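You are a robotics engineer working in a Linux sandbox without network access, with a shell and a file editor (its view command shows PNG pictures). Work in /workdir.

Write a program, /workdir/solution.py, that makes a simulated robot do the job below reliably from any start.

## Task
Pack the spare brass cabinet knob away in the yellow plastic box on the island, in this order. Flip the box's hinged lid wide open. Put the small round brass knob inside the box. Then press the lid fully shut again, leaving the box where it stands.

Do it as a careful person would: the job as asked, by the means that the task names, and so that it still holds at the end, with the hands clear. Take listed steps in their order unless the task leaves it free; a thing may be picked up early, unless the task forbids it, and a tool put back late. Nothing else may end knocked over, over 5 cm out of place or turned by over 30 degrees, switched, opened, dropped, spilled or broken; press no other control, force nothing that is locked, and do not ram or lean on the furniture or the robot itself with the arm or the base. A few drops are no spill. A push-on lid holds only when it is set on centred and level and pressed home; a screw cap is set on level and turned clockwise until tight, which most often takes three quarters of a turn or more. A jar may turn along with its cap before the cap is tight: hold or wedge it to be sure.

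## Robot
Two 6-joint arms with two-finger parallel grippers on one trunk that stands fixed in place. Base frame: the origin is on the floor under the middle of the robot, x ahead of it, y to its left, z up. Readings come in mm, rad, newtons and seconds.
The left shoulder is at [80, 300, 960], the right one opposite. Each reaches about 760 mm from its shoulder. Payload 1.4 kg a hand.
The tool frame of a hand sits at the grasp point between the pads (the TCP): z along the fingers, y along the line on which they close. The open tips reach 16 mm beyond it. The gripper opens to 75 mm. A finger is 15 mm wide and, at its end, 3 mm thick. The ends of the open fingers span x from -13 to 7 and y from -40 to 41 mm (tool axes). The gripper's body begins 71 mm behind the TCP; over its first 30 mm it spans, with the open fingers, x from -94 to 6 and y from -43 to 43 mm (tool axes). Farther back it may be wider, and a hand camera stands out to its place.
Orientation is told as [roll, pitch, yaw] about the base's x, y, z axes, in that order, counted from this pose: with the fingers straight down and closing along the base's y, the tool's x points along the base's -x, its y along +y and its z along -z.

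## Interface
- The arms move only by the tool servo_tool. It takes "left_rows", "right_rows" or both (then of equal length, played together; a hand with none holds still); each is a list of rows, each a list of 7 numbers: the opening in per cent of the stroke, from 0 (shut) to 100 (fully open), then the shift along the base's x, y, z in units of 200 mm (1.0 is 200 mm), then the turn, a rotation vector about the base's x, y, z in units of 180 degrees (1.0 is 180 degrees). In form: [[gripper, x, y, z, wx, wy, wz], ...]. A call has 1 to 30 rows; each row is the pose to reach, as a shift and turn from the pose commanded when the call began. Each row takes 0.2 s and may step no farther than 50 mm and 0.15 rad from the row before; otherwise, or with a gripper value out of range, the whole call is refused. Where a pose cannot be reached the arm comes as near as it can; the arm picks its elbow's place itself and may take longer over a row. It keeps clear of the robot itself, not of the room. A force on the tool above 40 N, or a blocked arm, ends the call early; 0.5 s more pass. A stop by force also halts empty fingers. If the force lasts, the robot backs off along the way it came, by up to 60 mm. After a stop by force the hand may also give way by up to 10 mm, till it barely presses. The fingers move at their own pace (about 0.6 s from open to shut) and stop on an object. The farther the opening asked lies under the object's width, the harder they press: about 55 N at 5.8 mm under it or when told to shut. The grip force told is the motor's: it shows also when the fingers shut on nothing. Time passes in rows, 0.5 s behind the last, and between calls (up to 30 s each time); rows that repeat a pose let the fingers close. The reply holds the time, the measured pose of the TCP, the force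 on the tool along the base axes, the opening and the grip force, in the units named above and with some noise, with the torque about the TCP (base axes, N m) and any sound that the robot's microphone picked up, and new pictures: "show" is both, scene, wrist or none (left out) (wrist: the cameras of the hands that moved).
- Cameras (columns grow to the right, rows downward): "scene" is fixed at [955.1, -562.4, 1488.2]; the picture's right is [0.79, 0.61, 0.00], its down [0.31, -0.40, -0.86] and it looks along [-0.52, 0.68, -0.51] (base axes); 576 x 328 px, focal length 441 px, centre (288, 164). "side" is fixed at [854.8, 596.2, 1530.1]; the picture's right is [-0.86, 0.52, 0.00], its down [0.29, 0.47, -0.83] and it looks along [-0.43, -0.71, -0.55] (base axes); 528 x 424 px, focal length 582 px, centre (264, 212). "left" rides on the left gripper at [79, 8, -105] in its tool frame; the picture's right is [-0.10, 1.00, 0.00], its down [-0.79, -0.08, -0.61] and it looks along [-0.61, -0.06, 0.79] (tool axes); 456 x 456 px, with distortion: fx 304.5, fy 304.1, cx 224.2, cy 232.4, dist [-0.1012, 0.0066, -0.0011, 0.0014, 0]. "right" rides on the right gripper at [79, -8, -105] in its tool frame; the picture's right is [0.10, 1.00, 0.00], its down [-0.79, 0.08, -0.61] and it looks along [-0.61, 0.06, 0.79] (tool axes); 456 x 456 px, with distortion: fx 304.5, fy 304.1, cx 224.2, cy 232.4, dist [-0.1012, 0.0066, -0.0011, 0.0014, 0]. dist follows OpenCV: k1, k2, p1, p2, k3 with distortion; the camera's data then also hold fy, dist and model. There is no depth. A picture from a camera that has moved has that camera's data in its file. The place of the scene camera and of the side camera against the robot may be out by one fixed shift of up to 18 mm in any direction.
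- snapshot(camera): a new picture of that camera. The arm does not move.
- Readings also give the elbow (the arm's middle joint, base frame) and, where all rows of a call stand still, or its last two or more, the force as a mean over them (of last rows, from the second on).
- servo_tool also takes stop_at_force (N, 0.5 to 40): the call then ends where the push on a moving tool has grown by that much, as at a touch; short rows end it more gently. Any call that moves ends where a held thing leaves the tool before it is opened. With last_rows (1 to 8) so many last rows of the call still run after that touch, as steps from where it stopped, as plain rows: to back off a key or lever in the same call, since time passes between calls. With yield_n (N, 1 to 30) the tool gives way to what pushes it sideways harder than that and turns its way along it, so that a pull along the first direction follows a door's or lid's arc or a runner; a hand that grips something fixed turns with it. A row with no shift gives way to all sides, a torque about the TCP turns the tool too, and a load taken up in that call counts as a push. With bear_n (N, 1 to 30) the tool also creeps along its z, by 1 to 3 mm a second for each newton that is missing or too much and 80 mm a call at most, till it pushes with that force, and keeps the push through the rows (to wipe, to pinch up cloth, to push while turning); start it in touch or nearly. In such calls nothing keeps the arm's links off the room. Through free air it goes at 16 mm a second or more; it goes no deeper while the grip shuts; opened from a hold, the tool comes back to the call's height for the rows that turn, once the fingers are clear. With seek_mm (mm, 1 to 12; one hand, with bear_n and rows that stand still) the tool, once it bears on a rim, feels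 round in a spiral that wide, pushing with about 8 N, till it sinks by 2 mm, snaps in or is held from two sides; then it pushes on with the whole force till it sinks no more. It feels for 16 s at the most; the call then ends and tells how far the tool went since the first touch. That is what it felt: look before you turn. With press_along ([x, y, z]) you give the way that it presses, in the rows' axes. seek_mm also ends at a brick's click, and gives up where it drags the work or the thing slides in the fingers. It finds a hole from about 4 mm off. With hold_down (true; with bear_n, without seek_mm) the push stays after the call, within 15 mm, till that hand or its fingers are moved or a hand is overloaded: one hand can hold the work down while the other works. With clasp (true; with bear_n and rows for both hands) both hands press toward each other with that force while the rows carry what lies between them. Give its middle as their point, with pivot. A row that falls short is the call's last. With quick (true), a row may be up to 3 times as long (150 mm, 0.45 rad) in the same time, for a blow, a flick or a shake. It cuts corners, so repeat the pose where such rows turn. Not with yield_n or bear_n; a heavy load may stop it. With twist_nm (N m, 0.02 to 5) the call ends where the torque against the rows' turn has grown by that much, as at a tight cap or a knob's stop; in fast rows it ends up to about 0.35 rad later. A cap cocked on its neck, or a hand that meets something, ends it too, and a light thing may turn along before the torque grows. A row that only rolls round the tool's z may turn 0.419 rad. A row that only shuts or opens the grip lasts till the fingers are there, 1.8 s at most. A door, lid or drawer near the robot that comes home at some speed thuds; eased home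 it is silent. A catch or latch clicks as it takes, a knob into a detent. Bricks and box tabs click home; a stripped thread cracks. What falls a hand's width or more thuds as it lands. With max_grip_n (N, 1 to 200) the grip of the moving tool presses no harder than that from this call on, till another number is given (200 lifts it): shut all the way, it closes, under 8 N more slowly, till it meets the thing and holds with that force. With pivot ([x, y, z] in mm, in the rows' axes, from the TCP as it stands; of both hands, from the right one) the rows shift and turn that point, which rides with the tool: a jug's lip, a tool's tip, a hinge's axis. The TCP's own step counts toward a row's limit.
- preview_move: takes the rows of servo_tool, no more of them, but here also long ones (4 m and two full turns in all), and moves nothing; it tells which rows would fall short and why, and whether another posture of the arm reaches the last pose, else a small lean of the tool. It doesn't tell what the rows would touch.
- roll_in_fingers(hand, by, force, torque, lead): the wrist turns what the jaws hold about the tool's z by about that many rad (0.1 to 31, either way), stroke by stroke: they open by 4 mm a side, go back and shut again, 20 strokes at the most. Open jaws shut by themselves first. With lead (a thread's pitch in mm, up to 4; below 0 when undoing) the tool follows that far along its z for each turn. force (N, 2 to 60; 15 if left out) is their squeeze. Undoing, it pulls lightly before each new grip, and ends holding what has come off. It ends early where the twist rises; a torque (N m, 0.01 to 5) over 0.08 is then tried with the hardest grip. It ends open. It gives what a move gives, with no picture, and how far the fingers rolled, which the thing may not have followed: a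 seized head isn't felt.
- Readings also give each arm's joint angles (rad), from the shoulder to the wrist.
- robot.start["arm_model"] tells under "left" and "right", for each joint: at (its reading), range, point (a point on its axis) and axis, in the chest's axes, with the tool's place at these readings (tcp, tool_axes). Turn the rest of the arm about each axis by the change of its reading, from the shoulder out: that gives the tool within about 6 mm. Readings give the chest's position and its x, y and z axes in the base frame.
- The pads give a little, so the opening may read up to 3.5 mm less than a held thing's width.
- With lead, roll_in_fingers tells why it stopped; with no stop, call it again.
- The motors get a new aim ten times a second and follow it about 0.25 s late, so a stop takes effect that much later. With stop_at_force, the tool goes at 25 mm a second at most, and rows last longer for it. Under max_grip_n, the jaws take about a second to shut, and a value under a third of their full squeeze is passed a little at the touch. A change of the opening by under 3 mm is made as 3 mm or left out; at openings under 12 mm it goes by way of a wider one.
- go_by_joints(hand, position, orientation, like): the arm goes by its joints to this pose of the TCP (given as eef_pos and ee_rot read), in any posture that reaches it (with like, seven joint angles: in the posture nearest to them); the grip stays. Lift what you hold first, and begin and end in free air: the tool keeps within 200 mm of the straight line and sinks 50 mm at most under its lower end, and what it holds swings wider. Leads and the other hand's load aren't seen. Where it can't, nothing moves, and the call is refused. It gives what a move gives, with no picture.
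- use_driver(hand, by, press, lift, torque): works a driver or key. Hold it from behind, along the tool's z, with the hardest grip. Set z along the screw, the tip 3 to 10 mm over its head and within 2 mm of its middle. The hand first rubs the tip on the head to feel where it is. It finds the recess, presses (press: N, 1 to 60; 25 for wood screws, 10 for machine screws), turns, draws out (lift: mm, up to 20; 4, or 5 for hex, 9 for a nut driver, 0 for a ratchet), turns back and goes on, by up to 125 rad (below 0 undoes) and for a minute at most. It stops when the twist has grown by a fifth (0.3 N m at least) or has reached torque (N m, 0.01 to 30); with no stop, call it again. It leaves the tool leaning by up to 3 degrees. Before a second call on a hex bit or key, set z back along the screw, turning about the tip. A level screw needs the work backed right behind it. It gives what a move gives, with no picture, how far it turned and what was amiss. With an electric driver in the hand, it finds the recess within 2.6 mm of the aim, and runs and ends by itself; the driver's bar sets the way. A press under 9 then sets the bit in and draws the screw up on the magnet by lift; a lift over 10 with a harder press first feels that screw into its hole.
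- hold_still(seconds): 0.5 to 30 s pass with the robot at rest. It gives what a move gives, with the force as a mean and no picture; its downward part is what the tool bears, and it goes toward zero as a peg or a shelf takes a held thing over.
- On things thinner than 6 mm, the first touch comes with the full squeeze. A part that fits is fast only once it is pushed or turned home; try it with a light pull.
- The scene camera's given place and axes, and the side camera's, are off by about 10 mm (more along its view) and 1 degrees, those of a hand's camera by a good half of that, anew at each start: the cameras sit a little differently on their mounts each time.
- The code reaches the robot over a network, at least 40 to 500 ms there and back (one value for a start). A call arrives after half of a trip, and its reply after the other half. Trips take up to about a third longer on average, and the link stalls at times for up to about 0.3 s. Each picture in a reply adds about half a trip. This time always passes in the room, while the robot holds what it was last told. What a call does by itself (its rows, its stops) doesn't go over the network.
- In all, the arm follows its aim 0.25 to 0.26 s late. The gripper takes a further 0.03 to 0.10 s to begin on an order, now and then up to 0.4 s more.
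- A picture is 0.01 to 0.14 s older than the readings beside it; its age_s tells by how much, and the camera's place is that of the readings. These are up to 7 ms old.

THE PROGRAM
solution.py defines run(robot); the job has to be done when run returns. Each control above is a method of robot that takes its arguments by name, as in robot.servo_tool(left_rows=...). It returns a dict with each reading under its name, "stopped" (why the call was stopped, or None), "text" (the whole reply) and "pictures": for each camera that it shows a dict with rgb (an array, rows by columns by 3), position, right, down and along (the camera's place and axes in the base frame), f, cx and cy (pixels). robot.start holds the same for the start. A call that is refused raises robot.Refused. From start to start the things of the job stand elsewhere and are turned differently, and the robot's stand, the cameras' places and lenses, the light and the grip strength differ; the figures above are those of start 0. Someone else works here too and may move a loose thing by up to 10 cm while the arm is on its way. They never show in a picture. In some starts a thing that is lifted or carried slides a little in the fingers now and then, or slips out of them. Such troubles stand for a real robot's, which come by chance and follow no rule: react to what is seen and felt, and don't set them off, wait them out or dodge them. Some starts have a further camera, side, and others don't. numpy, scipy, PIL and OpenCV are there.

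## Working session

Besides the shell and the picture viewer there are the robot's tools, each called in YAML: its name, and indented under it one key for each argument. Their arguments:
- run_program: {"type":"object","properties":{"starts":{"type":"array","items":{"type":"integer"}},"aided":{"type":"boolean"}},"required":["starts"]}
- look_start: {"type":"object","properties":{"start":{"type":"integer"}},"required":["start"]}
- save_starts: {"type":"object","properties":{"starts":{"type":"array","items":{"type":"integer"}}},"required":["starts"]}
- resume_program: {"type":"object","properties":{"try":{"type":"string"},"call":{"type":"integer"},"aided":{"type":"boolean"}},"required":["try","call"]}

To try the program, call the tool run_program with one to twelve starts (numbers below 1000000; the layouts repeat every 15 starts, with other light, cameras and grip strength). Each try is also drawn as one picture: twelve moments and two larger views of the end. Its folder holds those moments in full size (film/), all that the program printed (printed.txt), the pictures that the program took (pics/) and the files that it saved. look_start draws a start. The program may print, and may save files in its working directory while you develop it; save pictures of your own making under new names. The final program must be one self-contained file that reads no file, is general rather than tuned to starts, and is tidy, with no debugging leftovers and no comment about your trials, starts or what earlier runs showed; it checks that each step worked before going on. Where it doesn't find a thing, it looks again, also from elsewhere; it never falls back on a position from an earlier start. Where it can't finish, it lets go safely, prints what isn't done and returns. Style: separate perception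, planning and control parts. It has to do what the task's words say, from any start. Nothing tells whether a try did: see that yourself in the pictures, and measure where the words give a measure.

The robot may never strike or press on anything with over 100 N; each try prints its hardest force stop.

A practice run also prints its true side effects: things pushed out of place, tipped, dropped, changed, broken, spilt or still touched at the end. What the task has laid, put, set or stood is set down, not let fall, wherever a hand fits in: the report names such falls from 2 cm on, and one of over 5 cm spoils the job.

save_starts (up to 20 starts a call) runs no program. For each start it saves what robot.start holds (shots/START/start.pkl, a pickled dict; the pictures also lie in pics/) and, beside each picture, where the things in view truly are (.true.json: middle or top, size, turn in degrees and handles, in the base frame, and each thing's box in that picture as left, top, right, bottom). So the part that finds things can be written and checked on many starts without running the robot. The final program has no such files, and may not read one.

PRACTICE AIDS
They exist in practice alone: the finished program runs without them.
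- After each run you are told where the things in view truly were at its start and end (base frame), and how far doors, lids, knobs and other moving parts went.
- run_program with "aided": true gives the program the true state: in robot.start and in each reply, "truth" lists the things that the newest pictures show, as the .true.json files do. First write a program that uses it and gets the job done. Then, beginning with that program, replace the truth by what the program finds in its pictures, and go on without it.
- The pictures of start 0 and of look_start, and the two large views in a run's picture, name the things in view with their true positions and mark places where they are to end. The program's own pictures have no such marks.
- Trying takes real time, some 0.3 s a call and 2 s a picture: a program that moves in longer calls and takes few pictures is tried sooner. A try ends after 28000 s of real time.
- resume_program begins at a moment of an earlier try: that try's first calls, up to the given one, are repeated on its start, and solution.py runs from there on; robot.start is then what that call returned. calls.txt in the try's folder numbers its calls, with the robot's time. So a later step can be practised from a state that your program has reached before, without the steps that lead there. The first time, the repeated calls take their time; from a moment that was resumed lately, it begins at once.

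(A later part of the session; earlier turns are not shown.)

```bash
cd /workdir && ls && ls src dev && wc -l src/*.py && cat dev/mk.sh && cat src/a_per.py
```

```text
dev
pics
runs
shots
solution.py
src
start0
dev:
cm.py
col.py
crop.py
ctl.py
d_plan_v2.py
e1.py
e10.py
e11.py
e12.py
e13.py
e14.py
e15.py
e16.py
e17.py
e18.py
e19.py
e2.py
e20.py
e21.py
e22.py
e23.py
e24.py
e25.py
e26.py
e27.py
e28.py
e29.py
e3.py
e30.py
e31.py
e32.py
e33.py
e34.py
e4.py
e40.py
e44.py
e5.py
e6.py
e7.py
e8.py
e9.py
explib.py
f_job_v2.py
fit2.py
fitshape.py
geo.py
k1.py
kin.py
lib.py
m.png
m1.png
m2.png
m3.png
mk.sh
mont.py
old_plan.py
per.py
pinch_job.py
pinch_plan.py
reach.py
s1.py
s10.py
s11.py
s12.py
s13.py
s14.py
s2.py
s3.py
s4.py
s5.py
s6.py
s7.py
s8.py
s9.py
stiff.py
t1.py
t10.py
t2.py
t3.py
t4.py
t5.py
t6.py
t7.py
t8.py
t9.py
tr.py
views.pkl
vis0.py
vt.py
xl.py
xl2.py
xl3.py
z.py

src:
a_per.py
c_kin.py
d_plan.py
e_ctl.py
f_job.py
  333 src/a_per.py
   78 src/c_kin.py
  349 src/d_plan.py
  115 src/e_ctl.py
  141 src/f_job.py
 1016 total
cat src/[a-z]_*.py dev/xl3.py dev/$1.py > solution.py
import cv2
import numpy as np
from scipy.ndimage import gaussian_filter, map_coordinates
from scipy.spatial.transform import Rotation as Rot


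def unit(v):
    return v / np.maximum(np.linalg.norm(v, axis=-1, keepdims=True), 1e-12)


def turn(vector):
    """Rotation matrices of rotation vectors."""
    vector = np.asarray(vector, float)
    return Rot.from_rotvec(vector.reshape(-1, 3)).as_matrix().reshape(vector.shape + (3,))


def rotvec(R):
    return Rot.from_matrix(R).as_rotvec()


def apply(R, v):
    return (R @ np.asarray(v, float)[..., None])[..., 0]


def norm(v):
    return np.linalg.norm(v, axis=-1)


class Pose:
    """A rigid placement, or a stack of them: points map as R @ x + p."""

    def __init__(self, R=np.eye(3), p=(0, 0, 0)):
        self.R, self.p = np.array(R, float), np.array(p, float)

    def __matmul__(self, other):
        if isinstance(other, Pose):
            return Pose(self.R @ other.R, apply(self.R, other.p) + self.p)
        points = np.asarray(other, float)
        return points @ np.swapaxes(self.R, -1, -2) + (self.p if points.ndim == 1 else self.p[..., None, :])

    def __getitem__(self, index):
        return Pose(self.R[index], self.p[index])

    def inv(self):
        R = np.swapaxes(self.R, -1, -2)
        return Pose(R, -apply(R, self.p))

    def shifted(self, d):
        return Pose(self.R, self.p + d)

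    def turned(self, vector, centre):
        R = turn(vector)
        return Pose(R @ self.R, centre + apply(R, self.p - centre))


def holding(R, point, place):
    """The pose with axes R that has one of its own points at a place."""
    return Pose(R, place - apply(R, point))


# Box frame: origin under the middle, x toward the lip, y along the hinge, z up.
HALF_DEPTH, HALF_LENGTH, CORNER, SEAM_Z = 69.0, 105.0, 25.3, 44.6
HINGE = np.array([-71.0, 0.0, 44.0])
BASE_PROFILE = [(0, 12), (2, 6.7), (6, 5.1), (43.5, 0)]
LID_PROFILE = [(45.5, 0), (68, 2.6), (70.8, 5), (72.6, 8), (74, 12), (75.1, 18)]


def ring(z, inset, n=9):
    r = max(CORNER - 0.15 * inset, 2)
    t = np.linspace(0, np.pi / 2, n)
    return np.vstack([np.c_[sx * (HALF_DEPTH - inset - r) + r * np.cos(t + k * np.pi / 2),
                            sy * (HALF_LENGTH - inset - r) + r * np.sin(t + k * np.pi / 2), np.full(n, z)]
                      for k, (sx, sy) in enumerate([(1, 1), (-1, 1), (-1, -1), (1, -1)])])


def resample(loop, step):
    """Evenly spaced points on a closed polygon, and the polygon's direction at each."""
    loop = np.vstack([loop, loop[:1]])
    s = np.r_[0, np.cumsum(np.linalg.norm(np.diff(loop, axis=0), axis=1))]
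    t = np.arange(0, s[-1], step)
    k = np.searchsorted(s, t, side="right") - 1
    d = unit(loop[k + 1] - loop[k])
    return loop[k] + d * (t - s[k])[:, None], d


BASE = np.vstack([ring(*level) for level in BASE_PROFILE])
LID = np.vstack([ring(*level) for level in LID_PROFILE])
SEAM, SEAM_DIR = resample(ring(SEAM_Z, 0, 13), 3.5)


def lid_pose(angle):
    R = turn([0, -angle, 0])
    return Pose(R, HINGE - R @ HINGE)


class Picture:
    """A picture with its lens, its place and the colour maps that the finders use."""

    def __init__(self, data):
        self.rgb = np.asarray(data["rgb"])
        axes = np.array([data["right"], data["down"], data["along"]], float).T
        self.place = Pose(Rot.from_matrix(axes).as_matrix(), data["position"])
        self.f = np.array([data["f"], data.get("fy", data["f"])], float)
        self.centre = np.array([data["cx"], data["cy"]], float) - 0.5
        self.dist = np.array(data.get("dist", np.zeros(5)), float)
        self.size = np.array(self.rgb.shape[1::-1])
        self.colour = cv2.GaussianBlur(self.rgb.astype(np.float32), (0, 0), 0.6)
        r, g, b = np.moveaxis(cv2.GaussianBlur(self.colour, (0, 0), 0.6) + 6, -1, 0)
        self.yellow = (g - b - 1.5 * np.maximum(r - g, 0) - 2 * np.maximum(g - r, 0)) / np.maximum(r, g)
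        self.chroma = np.stack([np.log(r / g), np.log(b / g), np.log(g)], -1)
        self.light = np.log(self.colour[..., :2].mean(-1) + 8)
        self.hidden = np.zeros(self.rgb.shape[:2], np.uint8)

    def pixels(self, points):
        """Pixels of points given in the camera's frame."""
        u = np.clip(points[..., :2] / np.maximum(points[..., 2:], 5), -20, 20)
        k1, k2, p1, p2 = self.dist[:4]
        x, y = u[..., 0], u[..., 1]
        r2 = np.minimum(x * x + y * y, 2.5)
        d = np.stack([2 * p1 * x * y + p2 * (r2 + 2 * x * x), p1 * (r2 + 2 * y * y) + 2 * p2 * x * y], -1)
        return (u * (1 + k1 * r2 + k2 * r2 * r2)[..., None] + d) * self.f + self.centre

    def rays(self, pixels):
        """Directions, with unit depth in the camera's frame, of pixels."""
        pixels = np.asarray(pixels, float)
        u = np.concatenate([(pixels - self.centre) / self.f, np.ones(pixels.shape[:-1] + (1,))], -1)
        for _ in range(6):
            u[..., :2] += (pixels - self.pixels(u * 100)) / self.f
        return u

    def sample(self, image, pixels):
        """Values of a map at pixels; NaN outside the picture and behind the gripper."""
        if image.ndim == 3:
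            return np.stack([self.sample(image[..., k], pixels) for k in range(image.shape[2])], -1)
        at = [pixels[..., 1], pixels[..., 0]]
        values = map_coordinates(image, at, order=1, cval=np.nan)
        return np.where(map_coordinates(self.hidden, at, order=0) > 0, np.nan, values)

    def fill(self, *outlines):
        mask = np.zeros(self.rgb.shape[:2], np.uint8)
        for outline in outlines:
            cv2.fillPoly(mask, [np.round(outline).astype(np.int32)], 1)
        return mask

    def hide(self, centres, radii):
        """Marks the pixels behind these balls (base frame) as hidden."""
        X = self.place.inv() @ centres
        for x, pixel, r in zip(X, self.pixels(X), radii):
            if x[2] > max(r, 0.4 * norm(x)):
                cv2.circle(self.hidden, tuple(int(v) for v in pixel), int(self.f[0] * r / x[2]), 1, -1)


def grow(mask, px):
    kernel = cv2.getStructuringElement(cv2.MORPH_ELLIPSE, (2 * abs(int(px)) + 1,) * 2)
    return (cv2.dilate if px > 0 else cv2.erode)(mask.astype(np.uint8), kernel) > 0


def likeness(pic, inside, outside):
    """For each pixel, the chance that its colour is one of those inside rather than outside."""
    shape = (32, 32, 8)
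    cell = (pic.chroma - [-0.3, -2.4, 2.0]) / [1.0, 2.8, 3.7] * shape
    cell = np.clip(cell, 0, np.array(shape) - 1)
    index = np.ravel_multi_index(np.moveaxis(np.round(cell).astype(int), -1, 0), shape)
    a, b = (gaussian_filter(np.bincount(index[m], minlength=np.prod(shape)).reshape(shape) / max(m.sum(), 1), 0.9)
            for m in (inside, outside))
    return map_coordinates((a + 1e-7) / (a + b + 3e-7), np.moveaxis(cell, -1, 0), order=1)


def outline(pic, seen, body, spacing=4):
    """Points and directions, in the body's frame, along the outline of a convex body."""
    X = seen @ body
    body, X = body[X[:, 2] > 8], X[X[:, 2] > 8]
    if len(X) < 4:
        return np.zeros((0, 3)), np.zeros((0, 3))
    hull = cv2.convexHull((1000 * X[:, :2] / X[:, 2:]).astype(np.float32), returnPoints=False)[:, 0]
    return resample(body[hull], spacing * max(np.median(X[:, 2]), 80) / pic.f[0])


def search_lines(pic, X, D, reach):
    """Pixel lines across the edges through points X with directions D (camera frame)."""
    p = pic.pixels(X)
    t = unit(pic.pixels(X + 0.5 * D) - p)
    normal = np.c_[t[:, 1], -t[:, 0]]
    steps = np.arange(-reach - 4, reach + 4.01, 0.5)
    return p[:, None] + normal[:, None] * steps[None, :, None], normal


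def find_borders(pic, chance, X, D, reach):
    """Where the box's colour ends on each search line: pixels, and which lines have such a place."""
    lines, normal = search_lines(pic, X, D, reach)
    c = pic.sample(chance, lines)
    total = np.pad(np.cumsum(np.nan_to_num(c, nan=0.5), 1), ((0, 0), (1, 0)))
    step = (total[:, 8:-9] - total[:, :-17] - total[:, 17:] + total[:, 9:-8]) / 8
    at = (step - 0.2 * np.abs(np.linspace(-1, 1, step.shape[1]))).argmax(1)
    row = np.arange(len(X))
    near = pic.sample(pic.colour, lines[row[:, None], at[:, None] + np.arange(17)])
    inner, outer = near[:, 1:4].mean(1), near[:, -4:-1].mean(1)
    d = (inner - outer)[:, None]
    share = np.clip(((near[:, 2:-2] - outer[:, None]) * d).sum(2) / ((d * d).sum(2) + 1e-6), 0, 1)
    found = lines[row, at + 8] + normal * (0.5 * share.sum(1) - 3.25)[:, None]
    return found, (step[row, at] > 0.5) & np.isfinite(found).all(1), np.isfinite(c[:, c.shape[1] // 2])


def find_dark_line(pic, chance, X, D, reach):
    """Where a thin dark line on the box crosses each search line."""
    lines, normal = search_lines(pic, X, D, reach)
    light, c = pic.sample(pic.light, lines), pic.sample(chance, lines)
    depth = np.minimum(light[:, 2:-14], light[:, 14:-2]) - light[:, 8:-8]
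    depth = np.nan_to_num(depth * (np.minimum(c[:, :-16], c[:, 16:]) > 0.4))
    at = (depth * (1 - 0.4 * np.abs(np.linspace(-1, 1, depth.shape[1])))).argmax(1)
    row = np.arange(len(X))
    a, b, c = (light[row, at + k] for k in (7, 8, 9))
    found = lines[row, at + 8] + normal * np.clip(0.25 * (a - c) / np.maximum(a + c - 2 * b, 1e-6), -0.5, 0.5)[:, None]
    return found, (depth[row, at] > 0.05) & np.isfinite(found).all(1)


class Fit:
    def __init__(self, pose, angle, support, count, spread):
        self.pose, self.angle, self.support, self.count, self.spread = pose, angle, support, count, spread


def box_edges(pic, seen, angle, reach):
    """Matches the box's outline and seam with the picture: model points, directions, on-lid flags and rays."""
    shut = abs(angle) < 0.01
    parts = [(Pose(), np.vstack([BASE, LID]))] if shut else [(Pose(), BASE), (lid_pose(angle), LID)]
    rims = [outline(pic, seen @ place, body) for place, body in parts]
    masks = [pic.fill(pic.pixels(seen @ place @ rim[0])) if len(rim[0]) else pic.fill() for (place, _), rim in zip(parts, rims)]
    whole, free = np.maximum.reduce(masks), pic.hidden == 0
    inside = grow(whole, -min(reach, 6) - 1) & (pic.yellow > (0.1 if reach > 6 else 0.0)) & free
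    outside = grow(whole, reach + 40) & ~grow(whole, min(reach, 8) + 1) & (pic.yellow < 0.16) & free
    if inside.sum() < 30:
        return None
    chance = likeness(pic, inside, outside)
    matches, tried = [], 0
    for k, ((place, _), (P, D)) in enumerate(zip(parts, rims)):
        if not shut and len(P):
            keep = pic.sample(grow(masks[1 - k], 3).astype(float), pic.pixels(seen @ place @ P)) == 0
            P, D = P[keep], D[keep]
        if len(P):
            found, good, visible = find_borders(pic, chance, seen @ place @ P, D @ (seen @ place).R.T, reach)
            matches.append((P[good], D[good], np.full(good.sum(), k == 1), found[good]))
            tried += visible.sum()
    if shut and np.linalg.norm(seen.p) / pic.f[0] < 1.5:
        X = seen @ SEAM
        facing = -(unit(X) * (np.cross(SEAM_DIR, [0, 0, 1]) @ seen.R.T)).sum(1) > 0.25
        if facing.any():
            found, good = find_dark_line(pic, chance, X[facing], SEAM_DIR[facing] @ seen.R.T, reach)
            good &= np.abs(SEAM[facing, 1]) > 40
            matches.append((SEAM[facing][good], SEAM_DIR[facing][good], np.zeros(good.sum(), bool), found[good]))
            tried += good.sum()
    if not matches:
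        return None
    P, D, on_lid, found = (np.concatenate(part) for part in zip(*matches))
    return P, D, on_lid, pic.rays(found), tried


def fit_box(pic, guess, angle=0.0, shift=15.0, tilt=0.05, yaw=0.1, swing=0.0, reaches=(30, 18, 10, 6, 4, 3)):
    """Refines the box's pose (and, with swing, the lid's angle). shift, tilt, yaw, swing: how unsure the guess is."""
    sigma = np.array([shift, shift, shift, tilt, tilt, yaw, max(swing, 1e-6)])
    x, start, fit = np.zeros(7), pic.place.inv() @ guess, None

    def seen(x):
        return start @ Pose(turn(x[3:6]), x[:3])

    def misses(x):
        lid = lid_pose(angle + x[6])
        X = seen(x) @ np.where(on_lid[:, None], lid @ P, P)
        plane = np.cross(X, np.where(on_lid[:, None], D @ lid.R.T, D) @ seen(x).R.T)
        return pic.f[0] * (plane * rays).sum(1) / np.linalg.norm(plane[:, :2], axis=1)

    for reach in reaches:
        edges = box_edges(pic, seen(x), angle + x[6], reach)
        if edges is None or len(edges[0]) < 12:
            return None
        P, D, on_lid, rays, tried = edges
        for scale in np.array([1, 0.6, 0.4, 0.25, 0.2]) * reach:
            r = misses(x)
            J = np.stack([(misses(x + 1e-3 * d) - r) / 1e-3 for d in np.diag(sigma)], 1)
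            w = 0.5 / (1 + (r / scale) ** 2) ** 2 / max(scale, 0.8) ** 2
            H = J.T @ (J * w[:, None]) + np.eye(7)
            x -= sigma * np.linalg.solve(H, J.T @ (w * r) + x / sigma)
        count = int((np.abs(misses(x)) < 1.2).sum())
        fit = Fit(pic.place @ seen(x), angle + x[6], count / max(tried, 1), count, sigma * np.sqrt(np.diag(np.linalg.inv(H))))
    return fit


# Tool frame: the outline of a finger as (x, distance from its pad, z).
FINGER_EDGE = np.array([(6.5, 21.9, -45), (6.5, 9, -14.3), (6.5, 3, 16), (6.5, 1.1, 16), (-6.2, 0.1, 16), (-48, 1.9, -35)])


def mount(side):
    """The hand camera's nominal place in the tool frame; side is +1 on the left hand, -1 on the right."""
    axes = np.array([[-0.097 * side, 0.995, 0], [-0.787, -0.077 * side, -0.612], [-0.609, -0.059 * side, 0.791]])
    return Pose(Rot.from_matrix(axes.T).as_matrix(), [79, 7.7 * side, -105])


def finger_edges(width):
    """Points and directions along the outlines of both fingers, in the tool frame."""
    P, D = resample(FINGER_EDGE, 1.0)
    n = int(np.linalg.norm(np.diff(FINGER_EDGE, axis=0), axis=1).sum())
    P, D = P[:n] + [0, width / 2, 0], D[:n]
    return np.vstack([P, P * [1, -1, 1]]), np.vstack([D, D * [1, -1, 1]])


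def find_mount(pics, side, width):
    """The camera's true place in the tool frame, from the outline of the fingers in its pictures."""
    pic, (P, D), nominal = pics[0], finger_edges(width), mount(side)
    gx, gy = (np.concatenate([cv2.Sobel(np.log(p.colour + 12), cv2.CV_32F, *d) / 8 for p in pics], -1) for d in ((1, 0), (0, 1)))
    X, D = nominal.inv() @ P, D @ nominal.R
    normal = search_lines(pic, X, D, 0)[1]
    sector = np.round(np.arctan2(normal[:, 1], normal[:, 0]) % np.pi / (np.pi / 12)).astype(int) % 12
    edge = np.stack([np.minimum(np.abs(gx * np.cos(a) + gy * np.sin(a)), 0.2).mean(-1) for a in np.arange(12) * np.pi / 12])

    def strength(maps, x):
        px = pic.pixels(X[None] + x[:, None, :3] + np.cross(x[:, None, 3:] / 300, X[None]))
        return map_coordinates(maps, [np.broadcast_to(sector, px.shape[:2]), px[..., 1], px[..., 0]], order=1).mean(1)

    best = np.zeros(6)
    for span, n, blur in ((18, 25, 1.5), (2.4, 9, 0.7), (0.6, 7, 0.5)):
        grid = np.stack(np.meshgrid(*[np.linspace(-span, span, n)] * 3), -1).reshape(-1, 3)
        maps = gaussian_filter(edge, (0, blur, blur))
        for trial in (np.c_[grid, 0 * grid], np.linspace(-8, 8, 33)[:, None] * np.eye(6)[5]):
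            best = (best + trial)[strength(maps, best + trial).argmax()]
    return nominal @ Pose(turn(best[3:] / 300), best[:3]).inv(), strength(edge, best[None])[0] / edge.mean()


def gripper_mask(pic, camera, width):
    """The part of a hand camera's picture that its own gripper covers."""
    finger = FINGER_EDGE[:-1].tolist() + [(-48, 0, -35), (-94, 0, -62), (6.5, 0, -75), (6.5, 26, -75), (6.5, 26, -52)]
    finger = np.array(finger) + [0, width / 2, 0]
    mask = pic.fill(*(pic.pixels(camera.inv() @ (finger * [1, s, 1])) for s in (1, -1)))
    mask[int(pic.pixels(camera.inv() @ np.array([6.5, 0, -58]))[1]) - 15:] = 1
    return grow(mask, 4).astype(np.uint8)
```

```bash
cd /workdir && cat src/c_kin.py src/d_plan.py
```

```text
JOINTS = [0, 1, 3, 4, 5, 6]
DOWN = np.diag([-1.0, 1.0, -1.0])
FRICTION = np.array([5, 11, 11, 8, 8, 4]) * 1e-3  # rad by which a joint trails its aim
STIFFNESS = np.array([80, 80, 80, 10, 10, 10.0])  # N m / rad


def aim(heading, tilt, roll=0.0):
    """Tool axes that lean by tilt from straight down toward heading, rolled about the fingers (degrees)."""
    heading, tilt, roll = (np.radians(a)[..., None] for a in np.broadcast_arrays(heading, tilt, roll))
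    return turn(heading * [0, 0, 1]) @ turn(tilt * [0, -1, 0]) @ DOWN @ turn(roll * [0, 0, 1])


def angle_about(axis, a, b):
    """The turn about an axis that takes direction a to b."""
    dot = lambda u, v: (u * v).sum(-1)
    return np.arctan2(dot(np.cross(a, b), axis), dot(a, b) - dot(a, axis) * dot(b, axis))


class Arm:
    """Kinematics of one arm: a turning base, three parallel joints and a two-joint wrist. All work on stacks too."""

    def __init__(self, start, name):
        model, chest = start["arm_model"][name], np.array(start["chest position"])
        self.side = 1 if name == "left" else -1
        self.home, self.limits = np.array(model["at"])[JOINTS], np.array(model["range"])[JOINTS]
        self.points, self.axes = np.array(model["point"])[JOINTS] + chest, unit(np.array(model["axis"])[JOINTS])
        self.tool = Pose(Rot.from_matrix(np.array(model["tool_axes"]).T).as_matrix(), model["tcp"] + chest)
        self.points[4] += self.axes[4] * ((self.points[5] - self.points[4]) @ self.axes[4])
        self.straight = self.home[2] - angle_about(self.axes[1], *np.diff(self.points[1:4], axis=0))
        self.limits[2, 0] = self.straight + 0.25

    def chain(self, q):
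        """The tool's pose, and a point on each joint's axis and its direction."""
        turns = turn((q - self.home)[..., None] * self.axes)
        link, points, axes = Pose(np.eye(3) + 0 * turns[..., 0, :, :], 0 * q[..., :3]), [], []
        for k in range(6):
            points.append(link @ self.points[k])
            axes.append(link.R @ self.axes[k])
            link = holding(link.R @ turns[..., k, :, :], self.points[k], points[-1])
        return link @ self.tool, np.stack(points, -2), np.stack(axes, -2)

    def forward(self, q):
        return self.chain(q)[0]

    def solve(self, goal):
        """Joint angles of a pose, elbow up. They lie outside the joints' ranges where it is out of reach."""
        (base, shoulder, elbow, pitch, wrist, _), (up, side, _, _, bend, roll) = self.points, self.axes
        hand = goal @ self.tool.inv()
        q1 = angle_about(up, wrist - base, hand @ wrist - base)
        hand = hand.turned(-q1[..., None] * up, base)
        fingers = hand.R @ roll
        q5 = (np.arcsin(np.clip(fingers @ side, -1, 1)) - np.arcsin(roll @ side)) * np.sign(np.cross(bend, roll) @ side)
        bent = turn(q5[..., None] * bend)
        nod = angle_about(side, bent @ roll, fingers)
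        nodded = turn(nod[..., None] * side)
        q6 = angle_about(fingers, nodded @ bend, hand.R @ bend)
        reach, upper, fore = hand @ wrist + nodded @ (pitch - wrist) - shoulder, elbow - shoulder, pitch - elbow
        cosine = (norm(reach) ** 2 - upper @ upper - fore @ fore) / (2 * norm(upper) * norm(fore))
        q3 = np.arccos(np.clip(cosine, -1, 1)) - angle_about(side, upper, fore)
        q2 = angle_about(side, upper + turn(q3[..., None] * side) @ fore, reach)
        q = self.home + np.stack([q1, q2, q3, nod - q2 - q3, q5, q6], -1)
        return (q + np.pi) % (2 * np.pi) - np.pi

    def room(self, q):
        """How far the joint nearest to the end of its range is from it; below zero out of reach."""
        return np.minimum(q - self.limits[:, 0], self.limits[:, 1] - q).min(-1)

    def spare(self, q):
        """How much farther the arm could stretch."""
        return norm(np.diff(self.points[1:4], axis=0)).sum() * (1 - np.cos((q[..., 2] - self.straight) / 2))

    def give(self, q, force, point, torque=np.zeros(3)):
        """How far the joints must be sent beyond q for a tool point to push with this force and torque (N mm)."""
        pose, points, axes = self.chain(q)
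        levers = np.cross(axes, (apply(pose.R, point) + pose.p)[..., None, :] - points)
        return (apply(levers, force) + apply(axes, torque)) / 1000 / STIFFNESS


FINGER = np.array([(16, -6.5, 3), (0, -22, 6), (-14, -36, 9), (-35, -60, 17), (-52, -94, 25)])  # z, back edge, thickness
LIP_END, LIP_OUT, LIP_UNDER = 35.0, 74.3, 46.5
OPEN, TOP = 75.0, 75.0
AJAR, WIDE = np.radians([2.6, 105])
BOARDS = 22.0  # flat things lying about are no higher than this


def finger_points(width, depths):
    """Points on the edges of both fingers at these distances from their tips, in the tool frame."""
    z = 16.0 - np.asarray(depths)
    back, thick = (np.interp(-z, -FINGER[:, 0], FINGER[:, k]) for k in (1, 2))
    return np.array([(x, s * (width / 2 + y), z[k]) for k in range(len(z))
                     for x in (6.5, back[k]) for y in (0, thick[k]) for s in (1, -1)])


def palm_balls(side):
    """The hand behind its fingers, as balls in the tool frame: centres and radii."""
    balls = [(x, y, z, 12) for x in np.linspace(-82, -6, 4) for y in (-31, 0, 31) for z in (-74,)]
    balls += [(x, y, -62, 0) for x in (-94, -44, 6) for y in (-43, 43)]
    balls += [(-44, 0, z, 32) for z in (-105, -135, -165)]
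    balls += [(77, 8 * side, -115, 19)] + [(x, 8 * side, -120, 7) for x in (10, 30, 50)]
    balls = np.array(balls, float)
    return balls[:, :3], balls[:, 3]


def arm_balls(arm, q, width):
    """Forearm, hand and fingers as balls in the base frame."""
    pose, joints, _ = arm.chain(q)
    palm, radii = palm_balls(arm.side)
    fingers = finger_points(width, [0, 25, 50, 68])
    share = np.linspace(0, 1, 7)[:, None]
    fore = joints[..., 2:3, :] * (1 - share) + joints[..., 3:4, :] * share
    centres = np.concatenate([pose @ np.vstack([fingers, palm]), fore, joints[..., 4:5, :]], -2)
    return centres, np.r_[np.zeros(len(fingers)), radii, np.full(8, 40.0)]


def arm_cover(arm, q, width):
    """Balls that together cover the hand and the forearm."""
    P, r = arm_balls(arm, q, width)
    fingers = finger_points(width, np.arange(0, 69, 8)).reshape(-1, 2, 4, 3)
    blades = np.linspace(fingers[:, 0], fingers[:, 1], 6).reshape(-1, 3)
    return np.vstack([P, arm.forward(q) @ blades]), np.r_[r, np.zeros(len(blades))] + 9


def gap_between(a, b):
    """Least distance between two sets of balls; the first may be a stack."""
    (P, r), (Q, s) = a, b
    squares = (P * P).sum(-1)[..., None] + (Q * Q).sum(-1) - 2 * P @ Q.T
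    return (np.sqrt(np.maximum(squares, 0)) - r[:, None] - s).min((-1, -2))


def outside_wall(P):
    """Level distance of points (box frame) from the box's outline at the seam."""
    d = np.abs(P[..., :2]) - [HALF_DEPTH - CORNER, HALF_LENGTH - CORNER]
    return norm(np.maximum(d, 0)) + np.minimum(d.max(-1), 0) - CORNER


def box_distance(P, angle=0.0):
    """Distance of points (box frame) from the box with its lid at an angle; a wide open box is hollow."""
    distances = []
    for Q, low, high in ((P, 0, SEAM_Z), (lid_pose(angle).inv() @ P, SEAM_Z, TOP)):
        out = outside_wall(Q) + 0.115 * np.abs(np.clip(Q[..., 2], low, high) - SEAM_Z)
        if angle > 1 and low == 0:
            out = np.abs(out + 1.5) - 1.5
        up = np.maximum(low - Q[..., 2], Q[..., 2] - high)
        distances.append(np.hypot(np.maximum(out, 0), np.maximum(up, 0)) + np.minimum(np.maximum(out, up), 0))
    return np.minimum(*distances)


def grid(*axes):
    return [a.ravel() for a in np.meshgrid(*axes)]


def about(axis, degrees):
    return turn(np.radians(degrees)[..., None] * np.asarray(axis, float))


def least_room(arm, box, *poses):
    return np.min([arm.room(arm.solve(box @ pose)) for pose in poses], 0)


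class Pry:
    """A corner of the lower fingertip stands on the base's rim beside the lip; a twist raises its face under the lip."""
    LEVER, TILT, YAW = 9.5, 49.0, 9.0
    DIPS = np.array([-32.0, -24, -12, 0, 7, 14, 20])

    def __init__(self, side):
        self.side, self.tilts, self.yaws = side, self.TILT + 0 * self.DIPS, self.YAW + 0 * self.DIPS
        self.corner = np.array([6.5, side * OPEN / 2, 16])
        self.seat = np.array([HALF_DEPTH - 1, side * (LIP_END + self.LEVER), SEAM_Z + 0.4])

    def axes(self, dip, tilt, yaw):
        return about([self.side, 0, 0], dip) @ aim(180 + self.side * yaw, tilt, -90 * self.side)

    def pose(self, dip=DIPS[-1], offset=(0, 0, 0)):
        """The tool in the box frame, its fingertip sloping down toward the lip by dip degrees."""
        R = self.axes(dip, np.interp(dip, self.DIPS, self.tilts), np.interp(dip, self.DIPS, self.yaws))
        return holding(R, self.corner, self.seat + offset)


class Backstop:
    """The jaws straddle the box's back edge: one fingertip stands behind the wall, the other presses on the top."""
    AWAY = np.array([-12.0, 0, 16])

    def __init__(self, pose, opening, wall, top, skew, note=""):
        self.pose, self.opening, self.wall, self.top, self.skew, self.note = pose, opening, wall, top, skew, note

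    def load(self, push, press):
        """Force and torque about the lower fingertip, in the box frame."""
        down = np.array([0, 0, -press])
        return down + [push, push * self.skew, 0], np.cross(apply(self.pose.R, self.top - self.wall), down)


def plan_pry(arm, box, side):
    """The pry of an arm at one end of the lip, and its rating. At each dip the fingers lie as well as they can reach."""
    pry = Pry(side)
    tilts, yaws = grid(np.arange(40.0, 69, 1.5), np.arange(4.5, 35, 1.5))
    poses = holding(pry.axes(pry.DIPS[:, None], tilts, yaws), pry.corner, pry.seat)
    room = least_room(arm, box, poses, poses.shifted([12, 0, 4]))
    cost = np.where(room > 0.03, (tilts - pry.TILT) ** 2 + (yaws - pry.YAW) ** 2 * np.where(yaws < pry.YAW, 8, 1), np.inf)
    pry.tilts, pry.yaws = tilts[cost.argmin(1)], yaws[cost.argmin(1)]
    return 0.7 - np.sqrt(cost.min(1)) @ [0.01, 0.03, 0.08, 0.05, 0.02, 0.01, 0.005], pry


def straddles(R, opening):
    """Lays jaws with these axes on the box's back edge. Gives the poses of those that fit, and both touching points."""
    each, fingers = np.arange(len(R)), finger_points(opening, np.arange(0, 49, 4)).reshape(-1, 2, 3)
    upper, lower = (np.moveaxis(fingers[:, (sign * R[:, 2, 1] < 0).astype(int)], 0, 1) for sign in (1, -1))
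    U, L = (F @ np.swapaxes(R, 1, 2) for F in (upper, lower))
    on_top = U[..., 2].argmin(1)
    rise = TOP - U[each, on_top, 2]
    z = L[..., 2] + rise[:, None]
    heights, insets = np.array(BASE_PROFILE + LID_PROFILE).T
    depth = np.where(z < TOP, L[..., 0] + HALF_DEPTH - np.interp(z, heights, insets), -999)
    on_wall = depth.argmax(1)
    poses = Pose(R, np.c_[-depth[each, on_wall], -L[each, on_wall, 1], rise])
    wall, top = lower[each, on_wall], upper[each, on_top]
    x, height = (apply(R, top) + poses.p)[:, 0], z[each, on_wall]
    fit = (x > -52) & (x < -36) & (height < 58) & (z.min(1) > BOARDS + 10)
    return poses[fit], wall[fit], top[fit]


def plan_backstop(arm, box, pry, prying_arm):
    """The best way for an arm to hold the box from behind against the pry: a rating and the backstop."""
    q = prying_arm.solve(box @ pry.pose(-5))
    other = [arm_balls(prying_arm, a, OPEN) for a in (q, q + prying_arm.give(q, box.R @ [-18, 0, -4], pry.corner))]
    toward = np.degrees(np.arctan2(*(box.p - arm.points[0])[1::-1]))
    R = box.R.T @ aim(*grid(toward + np.arange(-90, 91, 6), np.arange(35, 81, 5), np.arange(-180, 180, 10)))
    R = R[(np.abs(R[:, 2, 1]) > 0.3) & (R[:, 2, 1] * R[:, 0, 1] > 0) & (R[:, 0, 2] > -0.2)]
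    palm, radii = palm_balls(arm.side)
    best = -np.inf, None
    for opening in (28.0, 36.0, 44.0, 54.0):
        laid = straddles(R, opening)
        for skew in (0, -0.08, 0.08, -0.16, 0.16):
            poses, wall, top = laid
            poses = poses.shifted([0, pry.seat[1] - 3 * pry.side - 2 * HALF_DEPTH * skew, 0])
            body, q = poses @ palm, arm.solve(box @ poses)
            room = np.minimum(arm.room(q), arm.room(arm.solve(box @ poses.shifted(Backstop.AWAY))))
            W, T = (apply(poses.R, point) + poses.p for point in (wall, top))
            keep = ((room > 0.05) & (np.abs(T[:, 1]) < 75) & ((body[..., 2] - radii).min(1) > BOARDS + 15)
                    & ((box_distance(body) - radii).min(1) > 7))
            if not keep.any():
                continue
            poses, wall, top, q, room, W, T = (a[keep] for a in (poses, wall, top, q, room, W, T))
            force, torque = Backstop(poses, opening, wall, top, skew).load(15, 10)
            sent = q + arm.give(q, box.R @ force, wall, torque @ box.R.T)
            lead, room = norm(arm.forward(sent).p - (box @ poses).p), np.minimum(room, arm.room(sent) + 0.03)
            closing = (10 * (T[:, 0] - HINGE[0]) + 15 * np.maximum(W[:, 2] - HINGE[2], 0)) / (LIP_OUT - HINGE[0])
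            gap = np.minimum(*(gap_between(arm_balls(arm, mine, opening), theirs) for mine, theirs in zip((q, sent), other)))
            rating = (5 * np.minimum(room, 0.15) + 10 * np.minimum(room - 0.04, 0) - 0.004 * lead - 0.15 * closing - 4 * abs(skew)
                      - 0.015 * np.maximum(40 - gap, 0) - 0.02 * np.maximum(35 - arm.spare(q), 0))
            k = rating.argmax()
            note = f'room {room[k]:.2f} spare {arm.spare(q[k]):.0f} lead {lead[k]:.0f} gap {gap[k]:.0f} w {opening} skew {skew} cl {closing[k]:.1f} W {W[k]} T {T[k]} z {poses.R[k][:, 2]}'
            best = max(best, (rating[k], Backstop(poses[k], opening, wall[k], top[k], skew, note)), key=lambda pair: pair[0])
            if rating[k] > 0.1:
                break
    return best


def plan_unlatching(arms, box):
    """Ways to unlatch the lid, best first: the name of the prying arm, its pry and the other arm's backstop."""
    ways = []
    for name, other in (("left", "right"), ("right", "left")):
        for side in (1, -1):
            arm = arms[name]
            rating, pry = plan_pry(arm, box, side)
            if rating > -np.inf:
                more, backstop = plan_backstop(arms[other], box, pry, arm)
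                if backstop:
                    ways.append((rating + more, name, pry, backstop))
    return sorted(ways, key=lambda way: -way[0])


class Way:
    """Places (box frame) that a point of the tool passes while the tool keeps its axes."""

    def __init__(self, R, point, places, rating, note=""):
        self.poses, self.point, self.rating, self.note = [holding(R, point, place) for place in places], point, rating, note


def all_axes(arm, box, place, headings, tilts, rolls):
    """Tool axes in the box frame, with headings counted from the arm's own direction to a place."""
    toward = np.degrees(np.arctan2(*(box @ np.asarray(place, float) - arm.points[0])[1::-1]))
    return box.R.T @ aim(*grid(toward + np.asarray(headings), tilts, rolls))


def plan_way(arm, box, R, points, places, opening, angles, liking=0.0, fingers=3.0, ground=BOARDS, load=None):
    """Picks from a stack of tool axes those with which the arm passes all places best.

    The lid stands at one of angles at each place. The fingers behind their tips keep the distance fingers from the box,
    and the hand keeps above the height ground. load is a force that the arm has to give at the last place.
    """
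    points, places = np.broadcast_to(points, (len(R), 3)), np.broadcast_to(places, (len(R),) + np.shape(places)[-2:])
    q = arm.solve(box @ holding(R[:, None], points[:, None], places))
    room = arm.room(q).min(1)
    rating = liking + 5 * np.minimum(room, 0.2) - 0.02 * np.maximum(35 - arm.spare(q).min(1), 0)
    if load is not None:
        sent = q[:, -1] + arm.give(q[:, -1], box.R @ load, points)
        rating += 10 * np.minimum(arm.room(sent), 0) - 0.005 * norm(arm.forward(sent).p - arm.forward(q[:, -1]).p)
    best = np.argsort(-np.where(room > 0.03, rating, -np.inf))[:min((room > 0.03).sum(), 1500)]
    if not len(best):
        return None
    blades, clear, low = finger_points(opening, np.arange(12, 69, 7)), np.inf, np.inf
    for k, angle in enumerate(angles):
        P, r = arm_balls(arm, q[best, k], opening)
        P, r, F = box.inv() @ P[:, 32:], r[32:], box.inv() @ arm.forward(q[best, k]) @ blades
        clear = np.minimum(clear, np.minimum((box_distance(P, angle) - r).min(1), box_distance(F, angle).min(1) + 8 - fingers))
        low = np.minimum(low, (P[..., 2] - r).min(1) - ground)
    rating = rating[best] + 0.04 * np.minimum(clear, 20) + 0.02 * np.minimum(low, 20) - 99 * ((clear < 8) | (low < 0))
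    k, i = rating.argmax(), best[rating.argmax()]
    note = f'r {rating[k]:.2f} room {room[i]:.2f} spare {arm.spare(q[i]).min():.0f} clear {clear[k]:.0f} low {low[k]:.0f} tilt {np.degrees(np.arccos(-R[i][2, 2])):.0f} z {R[i][:, 2]} y {R[i][:, 1]} at {places[i][-1]}'
    return Way(R[i], points[i], places[i], rating[k], note) if rating[k] > -50 else None


def around_hinge(degrees, radius):
    return HINGE + radius * np.array([np.cos(np.radians(degrees)), 0, np.sin(np.radians(degrees))])


def plan_opening(arm, box):
    """The lower fingertip comes up under the lip, slips under the rim and pushes the lid over its dead point."""
    yaw, tilt, side = grid(np.arange(-40, 41, 5), np.arange(55, 81, 5), [1, -1])
    points = np.c_[-6.5 * side * np.clip(-yaw / 10, -1, 1), side * OPEN / 2, np.full(len(yaw), 16)]
    arc = [(6, 135), (12, 132), (20, 128), (30, 124), (45, 120), (60, 116), (78, 114), (95, 113), (111, 113)]
    places = [(90, 0, 46), (76, 0, 44), (71, 0, 45), (68, 0, 50)] + [around_hinge(*a) for a in arc]
    liking = -0.015 * np.abs(yaw) - 0.03 * np.abs(tilt - 72)
    return plan_way(arm, box, aim(180 + yaw, tilt, -90 * side), points, places, OPEN, [AJAR], liking)


def plan_closing(arm, box):
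    """The shut fingers push the open lid from behind until it tips forward."""
    R = all_axes(arm, box, [-120, 0, 0], np.arange(-90, 91, 10), np.arange(20, 86, 8), np.arange(-180, 180, 20))
    angles, ways = np.radians([105, 105, 93, 80, 66]), []
    for y in (-55, 0, 55):
        places = [lid_pose(a) @ np.array([25, y, TOP + gap]) for a, gap in zip(angles, (25, 4, 4, 4, 4))]
        ways.append(plan_way(arm, box, R, [0, 0, 16], places, 0, angles, -0.003 * abs(y), fingers=0))
    return max(filter(None, ways), key=lambda way: way.rating, default=None)


def plan_pressing(arm, box):
    """The shut fingers press on the lid's top, near its front."""
    R = all_axes(arm, box, [40, 0, 0], np.arange(-40, 41, 10), np.arange(0, 61, 5), np.arange(-90, 91, 30))
    corners = finger_points(0, [0])
    points = corners[(R[:, 2] @ corners.T).argmin(1)] * [1, 0, 1]
    return plan_way(arm, box, R, points, [(42, 0, TOP + 30), (42, 0, TOP)], 0, [AJAR, 0], load=[0, 0, -28])


KNOB_HOLD, KNOB_GAP, FLOOR = 12.0, 60.0, 3.0  # the fingertips' height on the knob, the opening around it, the box's floor


def knob_points(R):
    """Where the middle of the knob's underside lies in the tool frame when fingers with these axes hold its foot."""
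    lowest = np.where(R[:, 2, :1] > 0, [-6.5, 0, 16], [6.5, 0, 16])
    along = R[:, 2] * [1, 0, 1]
    middle = unit(np.array([-0.38, 0, -0.92]))
    foot = np.array([0, 0, 16]) + middle * ((24.5 - KNOB_HOLD + ((lowest - [0, 0, 16]) * along).sum(1)) / (along @ middle))[:, None]
    return foot - 24.5 * R[:, 2]


def level_axes(arm, box, place):
    """Tool axes whose jaws close about level."""
    R = all_axes(arm, box, place, np.arange(-80, 81, 10), np.arange(2, 61, 4), np.arange(-90, 91, 10))
    return R[(np.abs(R[:, 2, 1]) < 0.13) & (R[:, 2, 0] < 0.2)]


def plan_picking(arm, box, knob):
    """The fingers come down on either side of the knob, which stands at this place of the box frame."""
    R = level_axes(arm, box, knob)
    places = knob + [0, 0, 1] * np.array([[45], [0]])
    liking = 1.0 * -R[:, 2, 2] - 4 * np.abs(R[:, 2, 1])
    return plan_way(arm, box, R, knob_points(R), places, KNOB_GAP, [WIDE, WIDE], liking, fingers=6, ground=5)


def plan_placing(arm, box, held, up):
    """The knob goes down onto the box's floor; held is its underside and up its axis, in the tool frame."""
    R, ways = level_axes(arm, box, [0, 0, 0]), []
    lean = np.arccos(np.clip(R[:, 2] @ up, -1, 1))
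    R, lean = R[lean < 0.75], lean[lean < 0.75]
    for x, y in zip(*grid([-25, 0, 25], [-55, -28, 0, 28, 55])):
        places = [(x, y, z) for z in (SEAM_Z + 18, 30, FLOOR)]
        ways.append(plan_way(arm, box, R, held, places, 35, [WIDE] * 3, -1.2 * lean - 0.004 * np.hypot(2 * x, y), fingers=6, ground=8))
    return max(filter(None, ways), key=lambda way: way.rating, default=None)


def clearance(arm, q, width, box, angle, other):
    """How far an arm keeps from the table with what lies on it, the box and the other arm."""
    P, r = arm_balls(arm, q, width)
    table = (P[..., 2] - r).min(-1) - box.p[2] - BOARDS
    return np.minimum(np.minimum(table, (box_distance(box.inv() @ P, angle) - r).min(-1)), gap_between((P, r), other) - 20)


def plan_route(arm, first, last, width, box, angle, other):
    """Joint angles to pass on the way between two postures, chosen so that the arm keeps clear."""
    def raised(q, by):
        pose = arm.forward(q)
        return arm.solve(pose.shifted(by[1] * unit((arm.points[0] - pose.p) * [1, 1, 0]) + [0, 0, by[0]]))

    def rate(route):
        if min(arm.room(q) for q in route[1:]) < 0:
            return -np.inf
        path = np.vstack([np.linspace(a, b, 12) for a, b in zip(route, route[1:])])
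        clear = clearance(arm, path, width, box, angle, other)
        travel = np.r_[0, np.cumsum(norm(np.diff(arm.forward(path).p, axis=0)))]
        wanted = np.minimum(np.minimum(clear[0] + 0.2 * travel, clear[-1] + 0.2 * (travel[-1] - travel)), 40)
        return min((clear - wanted).min() + 3, 0) - 0.004 * travel[-1] - 0.3 * len(route)

    lifts = [None, (50, 0), (100, 0), (100, 80), (170, 50), (170, 160)]
    routes = [[first] + [raised(q, by) for q, by in ((first, a), (last, b)) if by] + [last] for a in lifts for b in lifts]
    return max(routes, key=rate)[1:]


def plan_view(arm, work, width, box, angle, other, target):
    """A posture from which the hand's camera sees a point of the box frame, as like a working pose as can be."""
    q = arm.solve(work)
    change = np.stack(np.meshgrid([0], [0], [0], [0, 0.3, 0.6, 0.9], [-0.4, 0, 0.4], [-0.8, -0.4, 0, 0.4, 0.8]), -1).reshape(-1, 6)
    spots = np.stack(np.meshgrid([-0.3, 0, 0.3], [-0.45, -0.3, -0.15], [1]), -1).reshape(-1, 3)
    spots = np.vstack([unit(spots) * d for d in (210, 250, 300)])
    R = np.repeat(arm.forward(q + change).R, len(spots), 0)
    poses = holding(R, np.tile(mount(arm.side) @ spots, (len(change), 1)), box @ target)
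    views = arm.solve(poses)
    keep = arm.room(views) > 0.05
    views, poses = views[keep], poses[keep]
    if not len(views):
        return None
    eye = unit(poses @ mount(arm.side).p - box @ target)
    rating = (0.1 * np.minimum(clearance(arm, views, width, box, angle, other), 35) - norm(views - q)
              - 3 * np.maximum(0.45 - eye[:, 2], 0) - 3 * np.maximum(eye[:, 2] - 0.85, 0))
    return views[rating.argmax()]
```

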